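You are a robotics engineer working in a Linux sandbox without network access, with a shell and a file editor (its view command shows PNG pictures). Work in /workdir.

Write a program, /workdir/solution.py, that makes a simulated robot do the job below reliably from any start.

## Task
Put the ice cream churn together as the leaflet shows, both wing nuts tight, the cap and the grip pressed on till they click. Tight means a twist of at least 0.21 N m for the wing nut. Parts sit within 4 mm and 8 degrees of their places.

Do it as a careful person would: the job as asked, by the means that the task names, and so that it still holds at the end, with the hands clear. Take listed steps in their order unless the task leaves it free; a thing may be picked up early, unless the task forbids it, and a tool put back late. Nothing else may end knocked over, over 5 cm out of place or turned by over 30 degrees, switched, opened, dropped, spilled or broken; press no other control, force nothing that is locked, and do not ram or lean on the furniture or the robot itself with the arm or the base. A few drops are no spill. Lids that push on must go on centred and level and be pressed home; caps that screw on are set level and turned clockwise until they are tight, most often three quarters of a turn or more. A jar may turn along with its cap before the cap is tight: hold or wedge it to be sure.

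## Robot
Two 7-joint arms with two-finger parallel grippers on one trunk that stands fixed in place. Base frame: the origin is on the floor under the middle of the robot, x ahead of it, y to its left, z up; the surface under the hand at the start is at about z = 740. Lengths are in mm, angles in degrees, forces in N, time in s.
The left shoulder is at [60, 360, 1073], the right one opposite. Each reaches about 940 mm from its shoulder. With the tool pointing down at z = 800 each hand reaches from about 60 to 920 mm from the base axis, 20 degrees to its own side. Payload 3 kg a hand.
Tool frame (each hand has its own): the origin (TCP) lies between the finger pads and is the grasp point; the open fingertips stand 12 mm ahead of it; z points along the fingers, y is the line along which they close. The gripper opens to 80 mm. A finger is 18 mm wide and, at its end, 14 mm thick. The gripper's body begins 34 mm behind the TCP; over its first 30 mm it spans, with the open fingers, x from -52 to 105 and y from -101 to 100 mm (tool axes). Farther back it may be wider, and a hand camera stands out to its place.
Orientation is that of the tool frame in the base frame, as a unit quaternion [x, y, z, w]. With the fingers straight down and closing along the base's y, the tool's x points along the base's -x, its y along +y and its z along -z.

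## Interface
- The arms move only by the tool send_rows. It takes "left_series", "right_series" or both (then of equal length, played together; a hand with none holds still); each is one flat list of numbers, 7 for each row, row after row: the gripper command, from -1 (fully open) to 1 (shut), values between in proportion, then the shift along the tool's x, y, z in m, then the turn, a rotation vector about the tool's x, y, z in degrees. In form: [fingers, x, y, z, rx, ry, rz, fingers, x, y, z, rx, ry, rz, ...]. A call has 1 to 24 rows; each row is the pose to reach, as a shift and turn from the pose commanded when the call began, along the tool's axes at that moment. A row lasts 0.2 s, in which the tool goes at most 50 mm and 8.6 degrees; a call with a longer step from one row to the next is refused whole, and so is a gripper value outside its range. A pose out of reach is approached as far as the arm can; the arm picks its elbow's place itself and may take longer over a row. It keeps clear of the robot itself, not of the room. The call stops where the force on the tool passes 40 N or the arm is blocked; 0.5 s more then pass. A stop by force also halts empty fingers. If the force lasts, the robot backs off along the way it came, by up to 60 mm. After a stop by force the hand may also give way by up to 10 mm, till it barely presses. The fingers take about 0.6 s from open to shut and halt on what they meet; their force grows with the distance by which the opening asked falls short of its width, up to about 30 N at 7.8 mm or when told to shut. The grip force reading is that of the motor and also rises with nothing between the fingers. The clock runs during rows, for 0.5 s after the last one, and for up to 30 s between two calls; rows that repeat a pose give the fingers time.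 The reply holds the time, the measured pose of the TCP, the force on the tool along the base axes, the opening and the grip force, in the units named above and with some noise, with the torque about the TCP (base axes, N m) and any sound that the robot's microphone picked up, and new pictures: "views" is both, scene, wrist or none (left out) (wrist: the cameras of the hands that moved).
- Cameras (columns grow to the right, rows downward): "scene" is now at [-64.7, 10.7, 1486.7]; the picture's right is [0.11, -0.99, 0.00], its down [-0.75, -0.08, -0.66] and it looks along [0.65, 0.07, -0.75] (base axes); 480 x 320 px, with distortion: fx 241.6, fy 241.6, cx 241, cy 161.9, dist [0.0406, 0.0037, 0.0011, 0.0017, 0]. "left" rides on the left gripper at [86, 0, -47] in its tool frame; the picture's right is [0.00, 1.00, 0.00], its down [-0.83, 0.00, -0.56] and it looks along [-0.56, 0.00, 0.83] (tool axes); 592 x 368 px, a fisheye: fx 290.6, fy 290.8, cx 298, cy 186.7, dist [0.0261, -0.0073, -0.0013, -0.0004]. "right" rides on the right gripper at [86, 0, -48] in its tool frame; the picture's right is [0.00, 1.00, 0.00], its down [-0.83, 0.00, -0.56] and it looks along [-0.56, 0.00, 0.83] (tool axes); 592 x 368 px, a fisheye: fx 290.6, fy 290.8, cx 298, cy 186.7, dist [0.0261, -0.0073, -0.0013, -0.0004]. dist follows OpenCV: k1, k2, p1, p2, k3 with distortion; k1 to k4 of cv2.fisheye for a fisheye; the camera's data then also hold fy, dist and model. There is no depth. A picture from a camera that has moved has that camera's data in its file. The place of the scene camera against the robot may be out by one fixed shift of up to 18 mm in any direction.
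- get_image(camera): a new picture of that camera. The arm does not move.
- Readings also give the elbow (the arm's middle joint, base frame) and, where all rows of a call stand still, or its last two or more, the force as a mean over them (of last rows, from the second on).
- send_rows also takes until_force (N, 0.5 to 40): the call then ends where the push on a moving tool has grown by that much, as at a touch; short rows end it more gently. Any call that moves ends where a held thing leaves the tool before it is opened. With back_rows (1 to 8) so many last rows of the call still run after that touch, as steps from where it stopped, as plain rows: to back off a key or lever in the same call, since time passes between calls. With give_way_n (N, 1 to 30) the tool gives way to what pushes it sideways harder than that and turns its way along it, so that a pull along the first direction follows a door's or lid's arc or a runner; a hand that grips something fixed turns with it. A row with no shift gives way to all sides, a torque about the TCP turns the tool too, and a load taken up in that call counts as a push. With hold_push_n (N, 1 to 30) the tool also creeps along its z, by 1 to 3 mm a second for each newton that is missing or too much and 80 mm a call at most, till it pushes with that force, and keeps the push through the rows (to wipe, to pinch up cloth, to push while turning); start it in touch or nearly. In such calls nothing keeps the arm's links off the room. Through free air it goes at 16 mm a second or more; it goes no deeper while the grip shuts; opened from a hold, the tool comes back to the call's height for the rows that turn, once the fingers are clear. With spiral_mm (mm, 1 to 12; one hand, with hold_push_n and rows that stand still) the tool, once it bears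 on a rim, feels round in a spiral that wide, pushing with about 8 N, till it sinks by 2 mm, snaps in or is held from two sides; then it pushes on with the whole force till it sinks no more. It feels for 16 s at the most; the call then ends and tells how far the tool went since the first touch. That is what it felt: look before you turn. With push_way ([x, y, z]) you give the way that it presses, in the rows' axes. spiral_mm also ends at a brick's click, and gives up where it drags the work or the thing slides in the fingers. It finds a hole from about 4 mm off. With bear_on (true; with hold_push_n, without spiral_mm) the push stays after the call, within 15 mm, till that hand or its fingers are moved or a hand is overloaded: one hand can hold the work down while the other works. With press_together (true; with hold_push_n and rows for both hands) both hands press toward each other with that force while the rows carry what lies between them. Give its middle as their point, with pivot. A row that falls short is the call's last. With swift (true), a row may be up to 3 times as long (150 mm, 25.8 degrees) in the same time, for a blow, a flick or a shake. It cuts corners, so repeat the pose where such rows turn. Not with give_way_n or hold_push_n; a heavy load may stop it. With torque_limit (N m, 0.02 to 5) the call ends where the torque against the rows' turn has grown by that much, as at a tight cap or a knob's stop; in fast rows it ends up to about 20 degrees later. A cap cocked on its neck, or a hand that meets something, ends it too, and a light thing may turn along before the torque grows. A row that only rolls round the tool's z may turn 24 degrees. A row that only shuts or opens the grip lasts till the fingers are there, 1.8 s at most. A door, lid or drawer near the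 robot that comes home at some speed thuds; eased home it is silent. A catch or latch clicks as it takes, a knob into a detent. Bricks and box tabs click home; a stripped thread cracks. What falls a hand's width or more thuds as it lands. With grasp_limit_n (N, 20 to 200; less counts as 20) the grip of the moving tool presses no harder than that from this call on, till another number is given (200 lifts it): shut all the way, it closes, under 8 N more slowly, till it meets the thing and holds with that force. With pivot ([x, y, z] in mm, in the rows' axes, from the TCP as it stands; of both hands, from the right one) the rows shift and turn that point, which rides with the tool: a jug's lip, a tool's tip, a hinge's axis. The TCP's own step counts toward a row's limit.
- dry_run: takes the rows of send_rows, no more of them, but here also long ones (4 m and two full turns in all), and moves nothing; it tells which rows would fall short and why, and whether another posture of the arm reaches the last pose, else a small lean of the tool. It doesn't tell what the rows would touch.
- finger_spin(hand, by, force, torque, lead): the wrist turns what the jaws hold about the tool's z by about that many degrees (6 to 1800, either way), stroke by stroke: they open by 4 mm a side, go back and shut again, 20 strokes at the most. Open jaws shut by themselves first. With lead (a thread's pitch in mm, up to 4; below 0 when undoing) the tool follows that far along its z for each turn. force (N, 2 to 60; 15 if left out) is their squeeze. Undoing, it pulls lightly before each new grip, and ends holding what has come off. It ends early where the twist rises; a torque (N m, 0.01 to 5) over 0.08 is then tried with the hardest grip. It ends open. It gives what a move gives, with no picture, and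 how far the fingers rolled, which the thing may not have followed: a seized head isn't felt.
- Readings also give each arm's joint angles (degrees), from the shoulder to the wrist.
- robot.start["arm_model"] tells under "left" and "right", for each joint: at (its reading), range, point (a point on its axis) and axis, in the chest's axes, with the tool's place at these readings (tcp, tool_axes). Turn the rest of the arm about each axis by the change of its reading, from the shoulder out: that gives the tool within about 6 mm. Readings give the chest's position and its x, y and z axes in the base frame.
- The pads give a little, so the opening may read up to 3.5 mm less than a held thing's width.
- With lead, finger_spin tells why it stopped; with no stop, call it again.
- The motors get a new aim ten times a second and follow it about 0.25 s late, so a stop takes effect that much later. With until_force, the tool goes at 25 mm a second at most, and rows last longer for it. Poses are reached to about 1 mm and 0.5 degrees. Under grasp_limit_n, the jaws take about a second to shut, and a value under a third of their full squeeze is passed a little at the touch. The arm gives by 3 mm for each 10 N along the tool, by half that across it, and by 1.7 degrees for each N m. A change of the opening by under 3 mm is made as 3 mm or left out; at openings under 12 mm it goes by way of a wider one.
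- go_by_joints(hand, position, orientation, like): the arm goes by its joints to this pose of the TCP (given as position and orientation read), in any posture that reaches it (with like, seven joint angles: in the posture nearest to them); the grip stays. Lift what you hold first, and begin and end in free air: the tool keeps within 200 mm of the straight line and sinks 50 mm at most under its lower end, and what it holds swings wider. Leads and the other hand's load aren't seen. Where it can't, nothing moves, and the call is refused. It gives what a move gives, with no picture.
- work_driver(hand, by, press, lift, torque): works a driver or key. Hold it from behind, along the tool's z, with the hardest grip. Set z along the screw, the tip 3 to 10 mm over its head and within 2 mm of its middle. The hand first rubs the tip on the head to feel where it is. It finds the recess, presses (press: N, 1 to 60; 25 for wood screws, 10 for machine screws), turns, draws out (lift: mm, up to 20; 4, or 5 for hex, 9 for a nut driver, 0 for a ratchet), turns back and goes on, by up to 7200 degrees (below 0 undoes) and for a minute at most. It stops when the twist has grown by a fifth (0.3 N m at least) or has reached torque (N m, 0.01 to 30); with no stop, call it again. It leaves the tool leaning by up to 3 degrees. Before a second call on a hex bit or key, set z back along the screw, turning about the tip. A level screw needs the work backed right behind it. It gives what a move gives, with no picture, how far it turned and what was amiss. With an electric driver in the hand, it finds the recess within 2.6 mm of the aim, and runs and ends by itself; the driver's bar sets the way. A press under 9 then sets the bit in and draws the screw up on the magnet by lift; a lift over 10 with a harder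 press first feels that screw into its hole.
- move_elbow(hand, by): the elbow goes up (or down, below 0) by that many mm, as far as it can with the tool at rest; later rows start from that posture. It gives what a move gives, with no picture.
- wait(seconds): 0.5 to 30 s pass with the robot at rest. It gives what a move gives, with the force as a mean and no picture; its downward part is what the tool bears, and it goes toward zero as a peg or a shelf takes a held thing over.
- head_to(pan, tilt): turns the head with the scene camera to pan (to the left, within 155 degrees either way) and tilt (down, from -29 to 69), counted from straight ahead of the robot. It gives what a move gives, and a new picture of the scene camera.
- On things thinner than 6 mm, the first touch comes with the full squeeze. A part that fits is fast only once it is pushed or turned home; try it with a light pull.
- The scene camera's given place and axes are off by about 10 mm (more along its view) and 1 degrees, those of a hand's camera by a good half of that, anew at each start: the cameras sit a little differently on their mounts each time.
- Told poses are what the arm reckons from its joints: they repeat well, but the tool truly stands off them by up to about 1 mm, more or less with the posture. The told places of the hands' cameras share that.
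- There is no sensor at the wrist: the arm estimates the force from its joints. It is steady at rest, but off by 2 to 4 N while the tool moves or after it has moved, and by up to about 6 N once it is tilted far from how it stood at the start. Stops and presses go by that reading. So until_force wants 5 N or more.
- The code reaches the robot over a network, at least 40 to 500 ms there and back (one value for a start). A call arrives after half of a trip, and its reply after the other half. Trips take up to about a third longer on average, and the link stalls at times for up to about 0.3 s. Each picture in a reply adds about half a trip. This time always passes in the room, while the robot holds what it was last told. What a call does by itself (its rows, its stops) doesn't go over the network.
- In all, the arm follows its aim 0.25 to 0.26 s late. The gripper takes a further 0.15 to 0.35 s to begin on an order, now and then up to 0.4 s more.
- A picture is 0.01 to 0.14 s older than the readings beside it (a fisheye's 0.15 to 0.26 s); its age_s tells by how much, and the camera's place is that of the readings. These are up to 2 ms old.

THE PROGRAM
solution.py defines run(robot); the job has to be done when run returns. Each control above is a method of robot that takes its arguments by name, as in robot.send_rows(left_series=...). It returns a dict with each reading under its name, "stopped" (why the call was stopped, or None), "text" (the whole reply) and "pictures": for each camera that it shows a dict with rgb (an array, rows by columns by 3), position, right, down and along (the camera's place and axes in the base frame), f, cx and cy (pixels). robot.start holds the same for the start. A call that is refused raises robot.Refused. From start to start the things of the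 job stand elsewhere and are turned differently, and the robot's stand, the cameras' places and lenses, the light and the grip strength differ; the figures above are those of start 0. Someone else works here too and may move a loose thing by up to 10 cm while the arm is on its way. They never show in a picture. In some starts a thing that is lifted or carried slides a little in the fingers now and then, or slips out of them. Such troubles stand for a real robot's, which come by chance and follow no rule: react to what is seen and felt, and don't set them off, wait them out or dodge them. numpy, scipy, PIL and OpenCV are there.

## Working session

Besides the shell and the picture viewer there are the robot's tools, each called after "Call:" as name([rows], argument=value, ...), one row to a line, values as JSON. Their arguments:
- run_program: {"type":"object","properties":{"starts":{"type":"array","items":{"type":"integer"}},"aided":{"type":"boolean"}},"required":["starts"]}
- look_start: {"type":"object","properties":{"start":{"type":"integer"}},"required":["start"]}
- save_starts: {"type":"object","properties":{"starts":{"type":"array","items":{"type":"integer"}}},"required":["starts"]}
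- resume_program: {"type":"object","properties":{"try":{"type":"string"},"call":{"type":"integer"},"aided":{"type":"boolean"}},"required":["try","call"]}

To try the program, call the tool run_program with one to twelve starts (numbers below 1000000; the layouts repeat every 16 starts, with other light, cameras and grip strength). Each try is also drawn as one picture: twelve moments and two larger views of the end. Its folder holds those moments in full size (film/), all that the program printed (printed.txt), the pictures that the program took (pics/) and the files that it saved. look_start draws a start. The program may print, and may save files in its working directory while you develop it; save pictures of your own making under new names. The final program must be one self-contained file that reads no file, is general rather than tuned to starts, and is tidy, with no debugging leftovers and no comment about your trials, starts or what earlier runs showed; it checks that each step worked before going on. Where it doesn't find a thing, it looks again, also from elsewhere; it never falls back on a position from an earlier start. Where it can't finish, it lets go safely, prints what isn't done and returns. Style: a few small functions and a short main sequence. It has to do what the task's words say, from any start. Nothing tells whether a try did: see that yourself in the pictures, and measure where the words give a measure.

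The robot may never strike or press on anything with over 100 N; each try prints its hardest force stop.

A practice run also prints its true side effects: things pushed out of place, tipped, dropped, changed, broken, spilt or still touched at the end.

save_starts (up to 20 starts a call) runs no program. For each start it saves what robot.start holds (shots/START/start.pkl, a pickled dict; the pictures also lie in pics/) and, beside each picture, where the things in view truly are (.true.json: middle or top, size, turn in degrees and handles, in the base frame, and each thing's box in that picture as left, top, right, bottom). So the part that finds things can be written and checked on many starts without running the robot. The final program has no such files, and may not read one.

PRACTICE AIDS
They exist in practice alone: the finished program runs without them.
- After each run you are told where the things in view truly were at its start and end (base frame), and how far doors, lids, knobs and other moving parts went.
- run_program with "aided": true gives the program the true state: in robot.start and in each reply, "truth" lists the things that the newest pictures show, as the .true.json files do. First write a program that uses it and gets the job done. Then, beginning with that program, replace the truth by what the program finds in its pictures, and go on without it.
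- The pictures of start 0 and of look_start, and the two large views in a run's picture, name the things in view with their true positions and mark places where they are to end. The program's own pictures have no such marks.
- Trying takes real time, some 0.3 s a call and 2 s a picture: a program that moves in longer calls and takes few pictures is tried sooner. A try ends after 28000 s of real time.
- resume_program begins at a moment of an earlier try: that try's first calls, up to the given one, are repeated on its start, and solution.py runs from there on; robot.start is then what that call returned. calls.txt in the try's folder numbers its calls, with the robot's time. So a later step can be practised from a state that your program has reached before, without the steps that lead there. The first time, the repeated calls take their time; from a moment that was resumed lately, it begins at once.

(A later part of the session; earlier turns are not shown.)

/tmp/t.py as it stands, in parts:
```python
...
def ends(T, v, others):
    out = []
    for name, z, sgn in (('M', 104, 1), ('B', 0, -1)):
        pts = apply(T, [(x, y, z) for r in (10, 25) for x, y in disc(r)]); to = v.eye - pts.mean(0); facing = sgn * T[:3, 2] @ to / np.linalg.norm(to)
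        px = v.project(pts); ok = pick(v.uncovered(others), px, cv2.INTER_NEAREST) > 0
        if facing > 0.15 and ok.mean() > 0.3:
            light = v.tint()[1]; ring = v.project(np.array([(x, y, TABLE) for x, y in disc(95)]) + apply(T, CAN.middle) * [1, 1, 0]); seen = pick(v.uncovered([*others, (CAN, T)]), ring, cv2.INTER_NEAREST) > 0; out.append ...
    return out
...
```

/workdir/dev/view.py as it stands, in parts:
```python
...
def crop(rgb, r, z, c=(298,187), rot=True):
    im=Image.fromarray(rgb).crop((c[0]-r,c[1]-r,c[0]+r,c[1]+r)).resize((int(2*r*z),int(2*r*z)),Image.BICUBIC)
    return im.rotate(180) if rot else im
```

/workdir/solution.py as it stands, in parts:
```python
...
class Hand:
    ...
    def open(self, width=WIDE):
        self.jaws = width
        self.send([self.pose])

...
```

Call:
run_program(starts=[135,136,137,138,139,140,141,143,147,149])

```text
start 135: the program ran to its end; ended at 1625 s after 701 calls; force stops 0; side effects: none; picture: runs/067_start135/film.png
truly, at the start (base frame, mm): churn tub middle [560.0, 122.0, 822.0], turned -177.0 degrees; cream can middle [700.0, 349.0, 792.0], turned 118.0 degrees; churn dasher middle [705.0, 480.0, 824.0], turned 21.0 degrees; can lid middle [355.0, 263.0, 752.0], turned -59.0 degrees; churn yoke middle [612.0, -139.0, 746.0], turned 173.0 degrees; bearing bush middle [444.0, 504.0, 750.0], turned -44.0 degrees; churn crank middle [369.0, 109.0, 759.0], turned -45.0 degrees; wing nut middle [771.0, -240.0, 746.0], turned 78.0 degrees; wing nut middle [657.0, -246.0, 746.0], turned -44.0 degrees; shaft cap middle [760.0, -72.0, 748.0], turned -19.0 degrees; crank grip middle [531.0, -19.0, 752.0], turned 3.0 degrees
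truly, at the end (base frame, mm): churn tub middle [560.0, 119.0, 822.0], turned -176.0 degrees; cream can middle [561.0, 119.0, 806.0], turned 111.0 degrees; can lid middle [561.0, 119.0, 865.0], turned -85.0 degrees; churn yoke middle [559.0, 119.0, 886.0], turned -176.0 degrees; bearing bush middle [560.0, 118.0, 890.0], turned -98.0 degrees; churn crank middle [532.0, 116.0, 918.0], turned -176.0 degrees; wing nut middle [654.0, 126.0, 902.0], turned 17.0 degrees; wing nut middle [465.0, 113.0, 902.0], turned 149.0 degrees; shaft cap middle [561.0, 118.0, 927.0], turned 45.0 degrees; crank grip middle [502.0, 114.0, 927.0], turned -72.0 degrees

start 136: the program ran to its end; ended at 1361 s after 713 calls; force stops 0; side effects: none; picture: runs/067_start136/film.png
truly, at the start (base frame, mm): churn tub middle [620.0, 97.0, 822.0], turned -21.0 degrees; cream can middle [583.0, 334.0, 792.0], turned 68.0 degrees; churn dasher middle [361.0, 236.0, 824.0], turned -21.0 degrees; can lid middle [789.0, 432.0, 752.0], turned -140.0 degrees; churn yoke middle [495.0, -103.0, 746.0], turned -164.0 degrees; bearing bush middle [385.0, 332.0, 750.0], turned -90.0 degrees; churn crank middle [554.0, -232.0, 759.0], turned 72.0 degrees; wing nut middle [445.0, 205.0, 746.0], turned 139.0 degrees; wing nut middle [664.0, -118.0, 746.0], turned -98.0 degrees; shaft cap middle [854.0, -246.0, 748.0], turned -28.0 degrees; crank grip middle [654.0, -180.0, 752.0], turned 36.0 degrees; leaflet middle [890.0, 114.0, 873.0], turned -85.0 degrees
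truly, at the end (base frame, mm): churn tub middle [623.0, 94.0, 822.0], turned -26.0 degrees; cream can middle [622.0, 94.0, 806.0], turned 40.0 degrees; can lid middle [622.0, 94.0, 865.0], turned -165.0 degrees; churn yoke middle [623.0, 94.0, 886.0], turned 154.0 degrees; bearing bush middle [622.0, 94.0, 890.0], turned -114.0 degrees; churn crank middle [647.0, 82.0, 918.0], turned -26.0 degrees; wing nut middle [709.0, 53.0, 902.0], turned 20.0 degrees; wing nut middle [538.0, 135.0, 902.0], turned 30.0 degrees; shaft cap middle [622.0, 94.0, 927.0], turned 33.0 degrees; crank grip middle [675.0, 69.0, 926.0], turned -29.0 degrees

start 137: the program ran to its end; ended at 1576 s after 719 calls; force stops 0; side effects: none; picture: runs/067_start137/film.png
truly, at the start (base frame, mm): churn tub middle [650.0, 118.0, 822.0], turned 174.0 degrees; cream can middle [802.0, 343.0, 792.0], turned 148.0 degrees; churn dasher middle [749.0, 546.0, 824.0], turned 98.0 degrees; can lid middle [493.0, 422.0, 752.0], turned 53.0 degrees; churn yoke middle [457.0, -1.0, 746.0], turned 109.0 degrees; bearing bush middle [849.0, 134.0, 750.0], turned -8.0 degrees; churn crank middle [699.0, -128.0, 759.0], turned -20.0 degrees; wing nut middle [747.0, -40.0, 746.0], turned 147.0 degrees; wing nut middle [840.0, 0.0, 746.0], turned 84.0 degrees; shaft cap middle [776.0, -223.0, 748.0], turned -24.0 degrees; crank grip middle [604.0, -215.0, 752.0], turned -100.0 degrees
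truly, at the end (base frame, mm): churn tub middle [568.0, 88.0, 822.0], turned 160.0 degrees; cream can middle [569.0, 87.0, 806.0], turned 99.0 degrees; churn dasher middle [570.0, 87.0, 842.0], turned 69.0 degrees; can lid middle [569.0, 87.0, 865.0], turned 3.0 degrees; churn yoke middle [569.0, 87.0, 886.0], turned 160.0 degrees; bearing bush middle [569.0, 87.0, 890.0], turned -121.0 degrees; churn crank middle [543.0, 98.0, 918.0], turned 158.0 degrees; wing nut middle [657.0, 55.0, 902.0], turned -164.0 degrees; wing nut middle [479.0, 121.0, 902.0], turned -6.0 degrees; shaft cap middle [570.0, 87.0, 927.0], turned -16.0 degrees; crank grip middle [515.0, 109.0, 927.0], turned -20.0 degrees

start 138: the program ran to its end; ended at 1524 s after 789 calls; force stops 0; side effects: none; picture: runs/067_start138/film.png
truly, at the start (base frame, mm): churn tub middle [619.0, 112.0, 822.0], turned -81.0 degrees; cream can middle [779.0, 7.0, 792.0], turned 100.0 degrees; churn dasher middle [770.0, 345.0, 824.0], turned 71.0 degrees; can lid middle [457.0, 265.0, 752.0], turned 85.0 degrees; churn yoke middle [456.0, -109.0, 746.0], turned 95.0 degrees; bearing bush middle [800.0, 169.0, 750.0], turned 42.0 degrees; churn crank middle [463.0, 69.0, 759.0], turned -7.0 degrees; wing nut middle [671.0, -199.0, 746.0], turned 69.0 degrees; wing nut middle [558.0, -84.0, 746.0], turned -94.0 degrees; crank grip middle [810.0, -158.0, 752.0], turned 119.0 degrees
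truly, at the end (base frame, mm): churn tub middle [629.0, 109.0, 822.0], turned -73.0 degrees; cream can middle [630.0, 110.0, 806.0], turned 60.0 degrees; can lid middle [630.0, 110.0, 865.0], turned 75.0 degrees; churn yoke middle [630.0, 110.0, 886.0], turned 108.0 degrees; bearing bush middle [630.0, 111.0, 890.0], turned 60.0 degrees; churn crank middle [639.0, 84.0, 919.0], turned -72.0 degrees; wing nut middle [658.0, 19.0, 902.0], turned 25.0 degrees; wing nut middle [601.0, 200.0, 902.0], turned -57.0 degrees; shaft cap middle [630.0, 111.0, 927.0], turned 58.0 degrees; crank grip middle [648.0, 56.0, 927.0], turned 156.0 degrees

start 139: the program ran to its end; ended at 1331 s after 692 calls; force stops 0; side effects: none; picture: runs/067_start139/film.png
truly, at the start (base frame, mm): churn tub middle [500.0, 122.0, 822.0], turned -4.0 degrees; cream can middle [585.0, 359.0, 792.0], turned -135.0 degrees; churn dasher middle [426.0, 281.0, 824.0], turned 160.0 degrees; can lid middle [419.0, 423.0, 752.0], turned -153.0 degrees; churn yoke middle [454.0, -241.0, 746.0], turned -142.0 degrees; bearing bush middle [513.0, -13.0, 750.0], turned -162.0 degrees; churn crank middle [672.0, -113.0, 759.0], turned 71.0 degrees; wing nut middle [604.0, -287.0, 746.0], turned 78.0 degrees; wing nut middle [680.0, 106.0, 746.0], turned 53.0 degrees; shaft cap middle [695.0, -41.0, 748.0], turned 49.0 degrees; crank grip middle [595.0, -97.0, 752.0], turned 167.0 degrees
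truly, at the end (base frame, mm): churn tub middle [501.0, 115.0, 822.0], turned -4.0 degrees; cream can middle [500.0, 115.0, 806.0], turned -171.0 degrees; can lid middle [500.0, 116.0, 865.0], turned 143.0 degrees; churn yoke middle [501.0, 115.0, 886.0], turned -5.0 degrees; bearing bush middle [501.0, 116.0, 890.0], turned -159.0 degrees; churn crank middle [530.0, 114.0, 918.0], turned -4.0 degrees; wing nut middle [406.0, 122.0, 902.0], turned -64.0 degrees; wing nut middle [595.0, 108.0, 902.0], turned -58.0 degrees; shaft cap middle [501.0, 116.0, 928.0], turned 75.0 degrees; crank grip middle [560.0, 111.0, 926.0], turned 54.0 degrees

start 140: the program ran to its end; ended at 1270 s after 684 calls; force stops 0; side effects: none; picture: runs/067_start140/film.png
truly, at the start (base frame, mm): churn tub middle [671.0, 53.0, 822.0], turned -92.0 degrees; cream can middle [718.0, 271.0, 792.0], turned -116.0 degrees; churn dasher middle [714.0, 408.0, 824.0], turned 169.0 degrees; can lid middle [472.0, 338.0, 752.0], turned 79.0 degrees; churn yoke middle [817.0, -258.0, 746.0], turned -147.0 degrees; bearing bush middle [573.0, 245.0, 750.0], turned 95.0 degrees; churn crank middle [451.0, -120.0, 759.0], turned -13.0 degrees; wing nut middle [421.0, -49.0, 746.0], turned 9.0 degrees; wing nut middle [711.0, -107.0, 746.0], turned -39.0 degrees; shaft cap middle [594.0, -322.0, 748.0], turned -60.0 degrees; crank grip middle [545.0, -129.0, 752.0], turned 8.0 degrees; leaflet middle [917.0, 75.0, 873.0], turned -90.0 degrees
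truly, at the end (base frame, mm): churn tub middle [677.0, 42.0, 822.0], turned -77.0 degrees; cream can middle [677.0, 42.0, 806.0], turned -104.0 degrees; can lid middle [677.0, 42.0, 865.0], turned 91.0 degrees; churn yoke middle [677.0, 41.0, 886.0], turned -77.0 degrees; bearing bush middle [676.0, 42.0, 890.0], turned 47.0 degrees; churn crank middle [683.0, 15.0, 918.0], turned -78.0 degrees; wing nut middle [656.0, 135.0, 902.0], turned -161.0 degrees; wing nut middle [698.0, -51.0, 902.0], turned -144.0 degrees; shaft cap middle [677.0, 42.0, 927.0], turned -16.0 degrees; crank grip middle [689.0, -15.0, 927.0], turned 131.0 degrees

start 141: the program ran to its end; ended at 1989 s after 955 calls; force stops 0; side effects: none; picture: runs/067_start141/film.png
truly, at the start (base frame, mm): churn tub middle [456.0, -152.0, 822.0], turned -99.0 degrees; cream can middle [630.0, -49.0, 792.0], turned -176.0 degrees; churn dasher middle [700.0, 299.0, 824.0], turned -126.0 degrees; can lid middle [456.0, 299.0, 752.0], turned 108.0 degrees; churn yoke middle [482.0, -420.0, 746.0], turned 176.0 degrees; bearing bush middle [431.0, 108.0, 750.0], turned 36.0 degrees; churn crank middle [737.0, -330.0, 759.0], turned 100.0 degrees; wing nut middle [753.0, 19.0, 746.0], turned -146.0 degrees; wing nut middle [556.0, -347.0, 746.0], turned -97.0 degrees; shaft cap middle [617.0, -247.0, 748.0], turned -72.0 degrees; crank grip middle [703.0, -461.0, 752.0], turned 161.0 degrees; leaflet middle [900.0, 4.0, 873.0], turned -93.0 degrees
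truly, at the end (base frame, mm): churn tub middle [448.0, -140.0, 822.0], turned -122.0 degrees; cream can middle [448.0, -139.0, 806.0], turned 118.0 degrees; can lid middle [448.0, -139.0, 865.0], turned 44.0 degrees; churn yoke middle [447.0, -141.0, 886.0], turned -122.0 degrees; bearing bush middle [447.0, -140.0, 890.0], turned -4.0 degrees; churn crank middle [432.0, -164.0, 918.0], turned -123.0 degrees; wing nut middle [498.0, -59.0, 902.0], turned -154.0 degrees; wing nut middle [397.0, -220.0, 902.0], turned 158.0 degrees; shaft cap middle [448.0, -140.0, 927.0], turned 75.0 degrees; crank grip middle [416.0, -189.0, 927.0], turned -45.0 degrees

start 143: the program ran to its end; ended at 1330 s after 681 calls; force stops 0; side effects: none; picture: runs/067_start143/film.png
truly, at the start (base frame, mm): churn tub middle [621.0, 193.0, 822.0], turned -5.0 degrees; cream can middle [842.0, 359.0, 792.0], turned 92.0 degrees; churn dasher middle [877.0, 497.0, 824.0], turned 132.0 degrees; can lid middle [547.0, 382.0, 752.0], turned -169.0 degrees; churn yoke middle [436.0, 5.0, 746.0], turned -83.0 degrees; bearing bush middle [727.0, 321.0, 750.0], turned 165.0 degrees; churn crank middle [717.0, -146.0, 759.0], turned 130.0 degrees; wing nut middle [678.0, -254.0, 746.0], turned 133.0 degrees; wing nut middle [681.0, 25.0, 746.0], turned 40.0 degrees; shaft cap middle [586.0, 11.0, 748.0], turned 149.0 degrees; crank grip middle [682.0, -48.0, 752.0], turned 172.0 degrees
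truly, at the end (base frame, mm): churn tub middle [621.0, 188.0, 822.0], turned -6.0 degrees; cream can middle [620.0, 188.0, 806.0], turned 20.0 degrees; can lid middle [620.0, 188.0, 865.0], turned 158.0 degrees; churn yoke middle [622.0, 188.0, 886.0], turned -7.0 degrees; bearing bush middle [621.0, 188.0, 890.0], turned 162.0 degrees; churn crank middle [649.0, 185.0, 918.0], turned -7.0 degrees; wing nut middle [527.0, 199.0, 902.0], turned -87.0 degrees; wing nut middle [715.0, 178.0, 902.0], turned 28.0 degrees; shaft cap middle [621.0, 188.0, 928.0], turned 167.0 degrees; crank grip middle [680.0, 181.0, 926.0], turned 174.0 degrees

start 147: the program ran to its end; ended at 1524 s after 715 calls; force stops 0; side effects: none; picture: runs/067_start147/film.png
truly, at the start (base frame, mm): churn tub middle [715.0, 212.0, 822.0], turned -85.0 degrees; cream can middle [914.0, 255.0, 792.0], turned 168.0 degrees; churn dasher middle [795.0, 524.0, 824.0], turned -131.0 degrees; can lid middle [597.0, 453.0, 752.0], turned -2.0 degrees; churn yoke middle [571.0, -283.0, 746.0], turned -103.0 degrees; bearing bush middle [807.0, 385.0, 750.0], turned 95.0 degrees; churn crank middle [602.0, -90.0, 759.0], turned -58.0 degrees; wing nut middle [871.0, 73.0, 746.0], turned -127.0 degrees; wing nut middle [591.0, 96.0, 746.0], turned 73.0 degrees; shaft cap middle [877.0, -294.0, 748.0], turned 47.0 degrees; crank grip middle [705.0, -204.0, 752.0], turned 143.0 degrees
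truly, at the end (base frame, mm): churn tub middle [723.0, 279.0, 822.0], turned -89.0 degrees; cream can middle [724.0, 279.0, 806.0], turned -71.0 degrees; can lid middle [725.0, 279.0, 865.0], turned -29.0 degrees; churn yoke middle [724.0, 278.0, 886.0], turned -89.0 degrees; bearing bush middle [725.0, 278.0, 890.0], turned 127.0 degrees; churn crank middle [726.0, 249.0, 918.0], turned -88.0 degrees; wing nut middle [725.0, 184.0, 902.0], turned -140.0 degrees; wing nut middle [722.0, 374.0, 902.0], turned 33.0 degrees; shaft cap middle [725.0, 278.0, 928.0], turned 173.0 degrees; crank grip middle [727.0, 219.0, 926.0], turned 124.0 degrees

start 149: the program ran to its end; ended at 1394 s after 645 calls; force stops 0; side effects: none; picture: runs/067_start149/film.png
truly, at the start (base frame, mm): churn tub middle [560.0, 68.0, 822.0], turned -88.0 degrees; cream can middle [748.0, 197.0, 792.0], turned -3.0 degrees; churn dasher middle [867.0, 331.0, 824.0], turned -150.0 degrees; can lid middle [490.0, 276.0, 752.0], turned 122.0 degrees; churn yoke middle [788.0, -437.0, 746.0], turned -12.0 degrees; bearing bush middle [787.0, -29.0, 750.0], turned 160.0 degrees; churn crank middle [761.0, -174.0, 759.0], turned 87.0 degrees; wing nut middle [704.0, 86.0, 746.0], turned 6.0 degrees; wing nut middle [544.0, -86.0, 746.0], turned 0.0 degrees; shaft cap middle [825.0, -256.0, 748.0], turned 11.0 degrees; crank grip middle [720.0, -274.0, 752.0], turned 37.0 degrees
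truly, at the end (base frame, mm): churn tub middle [560.0, 72.0, 822.0], turned -119.0 degrees; cream can middle [561.0, 72.0, 806.0], turned -85.0 degrees; can lid middle [561.0, 72.0, 865.0], turned 62.0 degrees; churn yoke middle [561.0, 71.0, 886.0], turned 61.0 degrees; bearing bush middle [561.0, 71.0, 890.0], turned -141.0 degrees; churn crank middle [548.0, 47.0, 918.0], turned -120.0 degrees; wing nut middle [514.0, -11.0, 902.0], turned -16.0 degrees; wing nut middle [607.0, 155.0, 902.0], turned -142.0 degrees; shaft cap middle [562.0, 72.0, 927.0], turned 46.0 degrees; crank grip middle [532.0, 21.0, 927.0], turned -28.0 degrees
```

```bash
cd /workdir/runs; cmp 067_start141/solution.py ../solution.py && echo "solution.py is the tested file"; cp ../solution.py ../dev/final_v9.py; wc -c 067_*/printed.txt | head -10 | tr '\n' ' '; echo; python3 - <<'E'
from PIL import Image, ImageDraw
import glob, json
rows = []
for d in sorted(glob.glob('067_start*')):
    fs = sorted(glob.glob(d + '/pics/*.png'), key=lambda f: int(f.split('/')[-1].split('_')[0]))
    high = [i for i, f in enumerate(fs) if i > 20 and json.load(open(f[:-3] + 'json'))['position'][2] > 1160]
    firsts = [i for i in high if i - 1 not in high]
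    print(d, len(fs), 'pictures; new searches of the table at picture', firsts)
    rows += [(d[4:], fs[i - 4:i + 2]) for i in firsts]
W = Image.new('RGB', (6 * 260, max(len(rows), 1) * 162))
for r, (d, fs) in enumerate(rows):
    for c, f in enumerate(fs):
        im = Image.open(f).convert('RGB').rotate(180).resize((260, 162)); ImageDraw.Draw(im).text((2, 2), d + ' ' + f.split('/')[-1][:-4], fill=(255, 255, 0)); W.paste(im, (c * 260, r * 162))
W.save('/tmp/searches.png')
E = Image.new('RGB', (5 * 380, 2 * 300))
for i, d in enumerate(sorted(glob.glob('067_start*'))):
    im = Image.open(sorted(glob.glob(d + '/film/*.png'))[-1]).convert('RGB'); w, h = im.size
    im = im.crop((w * .2, h * .1, w * .8, h * .8)).resize((380, 300)); ImageDraw.Draw(im).text((2, 2), d[4:], fill=(255, 255, 0)); E.paste(im, (i % 5 * 380, i // 5 * 300))
E.save('/tmp/ends.png')
E
```

```text
solution.py is the tested file
0 067_start135/printed.txt 0 067_start136/printed.txt 0 067_start137/printed.txt 0 067_start138/printed.txt 0 067_start139/printed.txt 0 067_start140/printed.txt 0 067_start141/printed.txt 0 067_start143/printed.txt 0 067_start147/printed.txt 0 067_start149/printed.txt 
067_start135 179 pictures; new searches of the table at picture []
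067_start136 184 pictures; new searches of the table at picture []
067_start137 183 pictures; new searches of the table at picture [66]
067_start138 214 pictures; new searches of the table at picture [71, 116, 193]
067_start139 177 pictures; new searches of the table at picture [56]
067_start140 173 pictures; new searches of the table at picture []
067_start141 255 pictures; new searches of the table at picture [160, 173, 185]
067_start143 170 pictures; new searches of the table at picture []
067_start147 181 pictures; new searches of the table at picture []
067_start149 167 pictures; new searches of the table at picture []
```

View /tmp/searches.png

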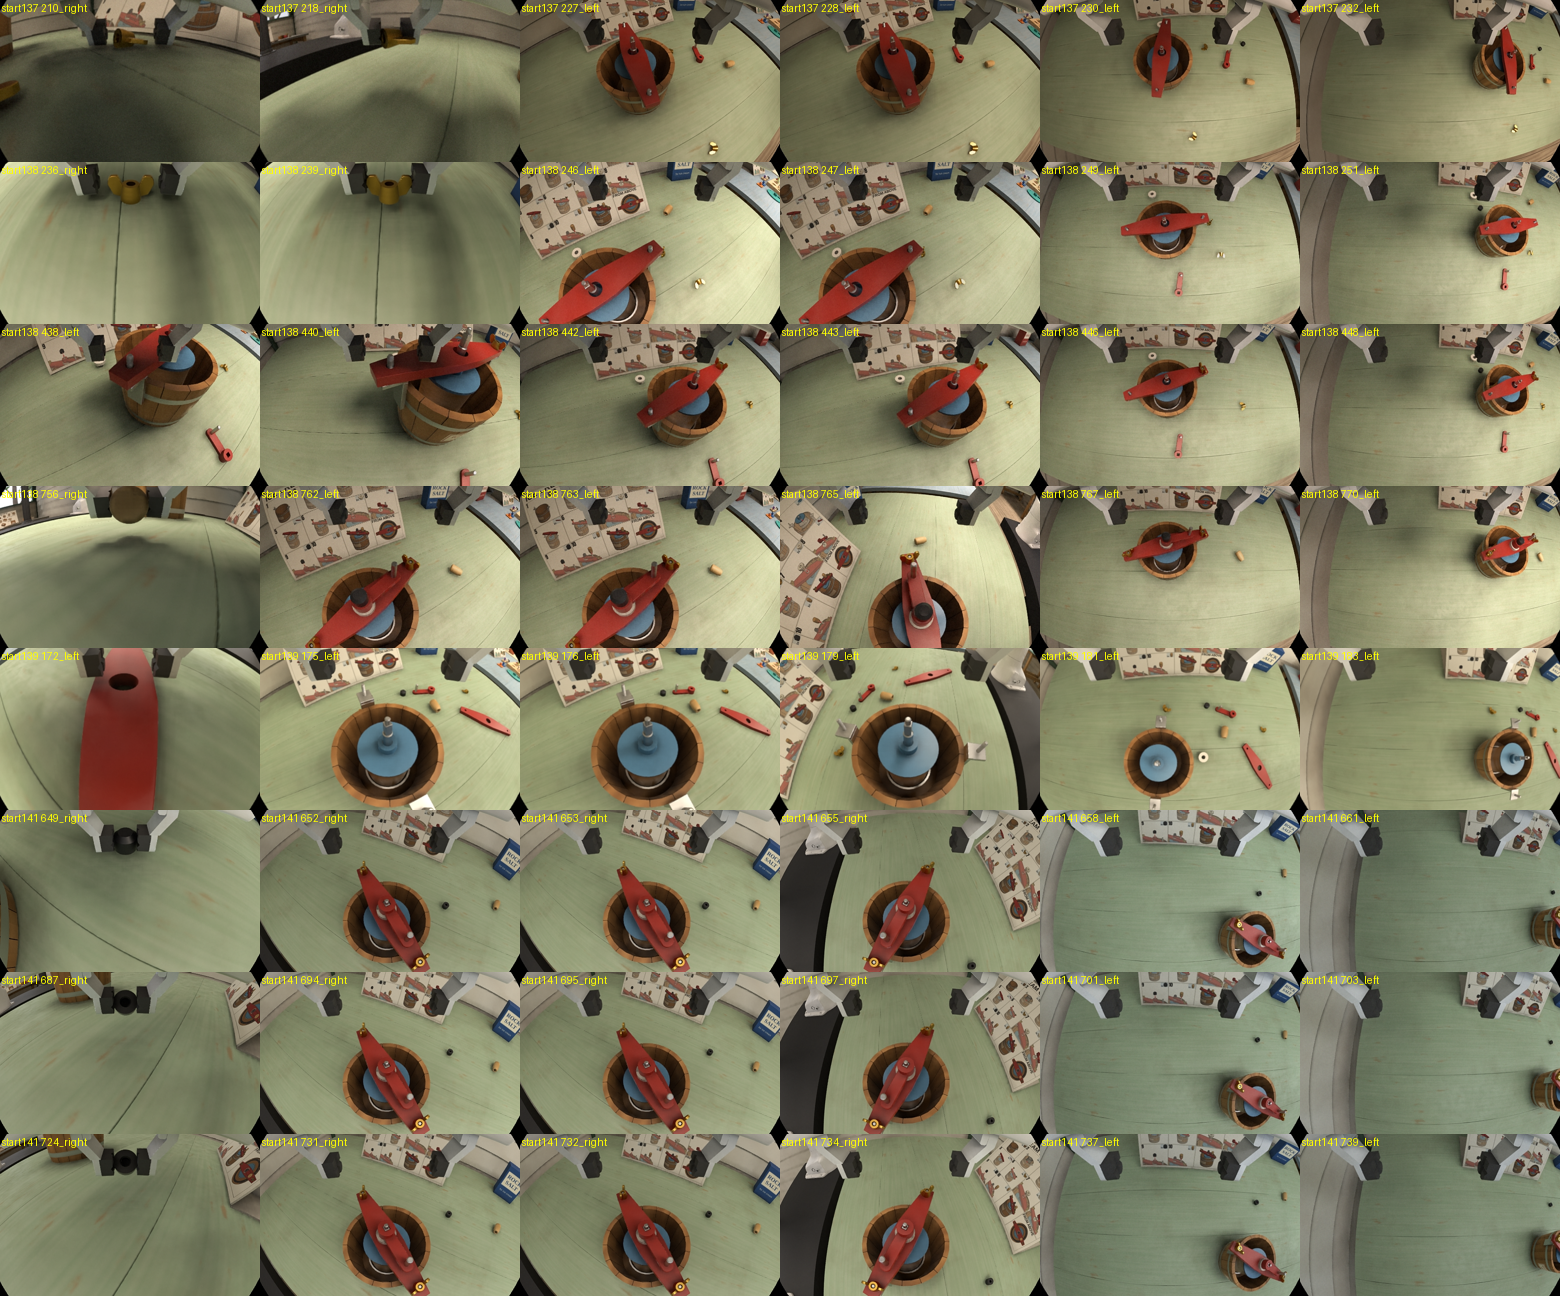

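View /tmp/ends.png

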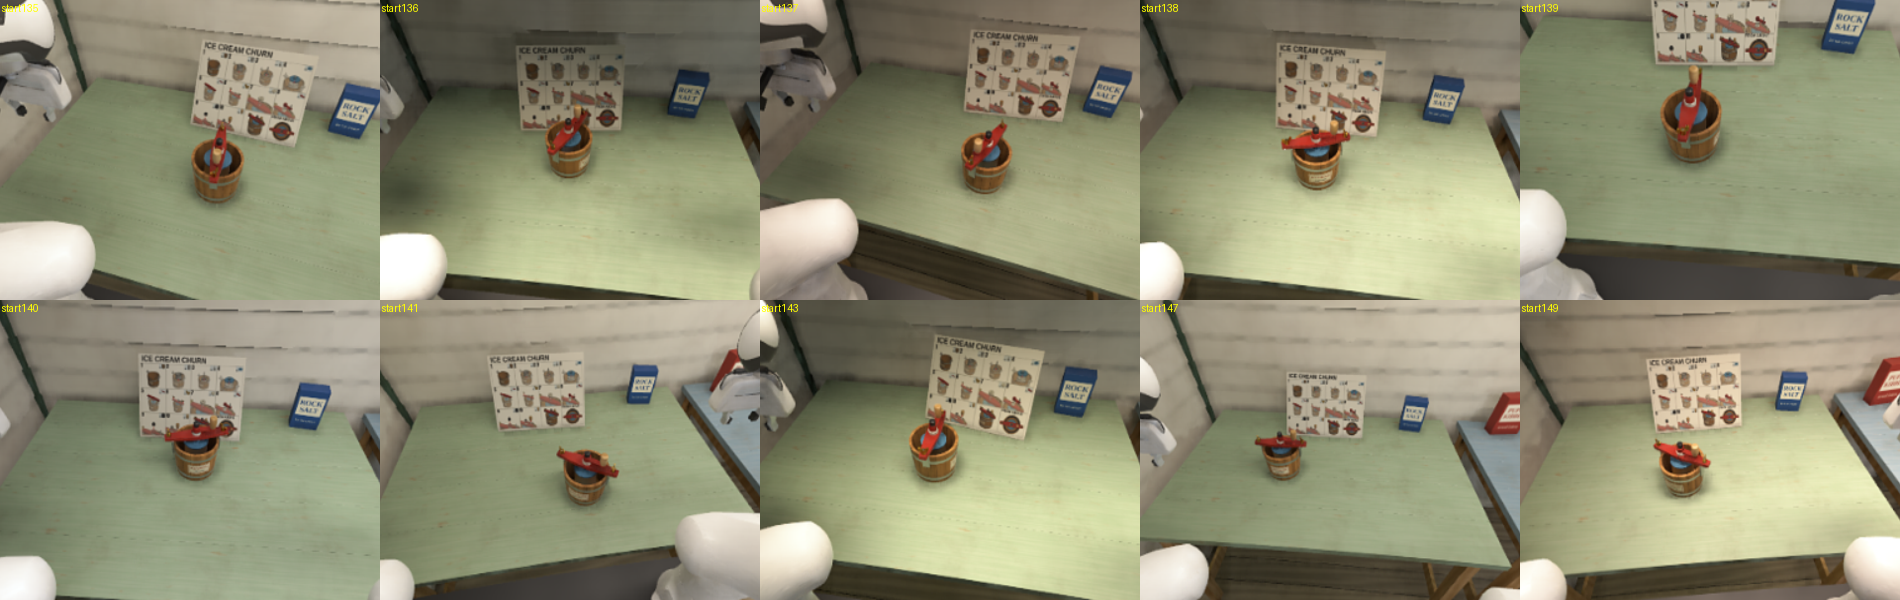

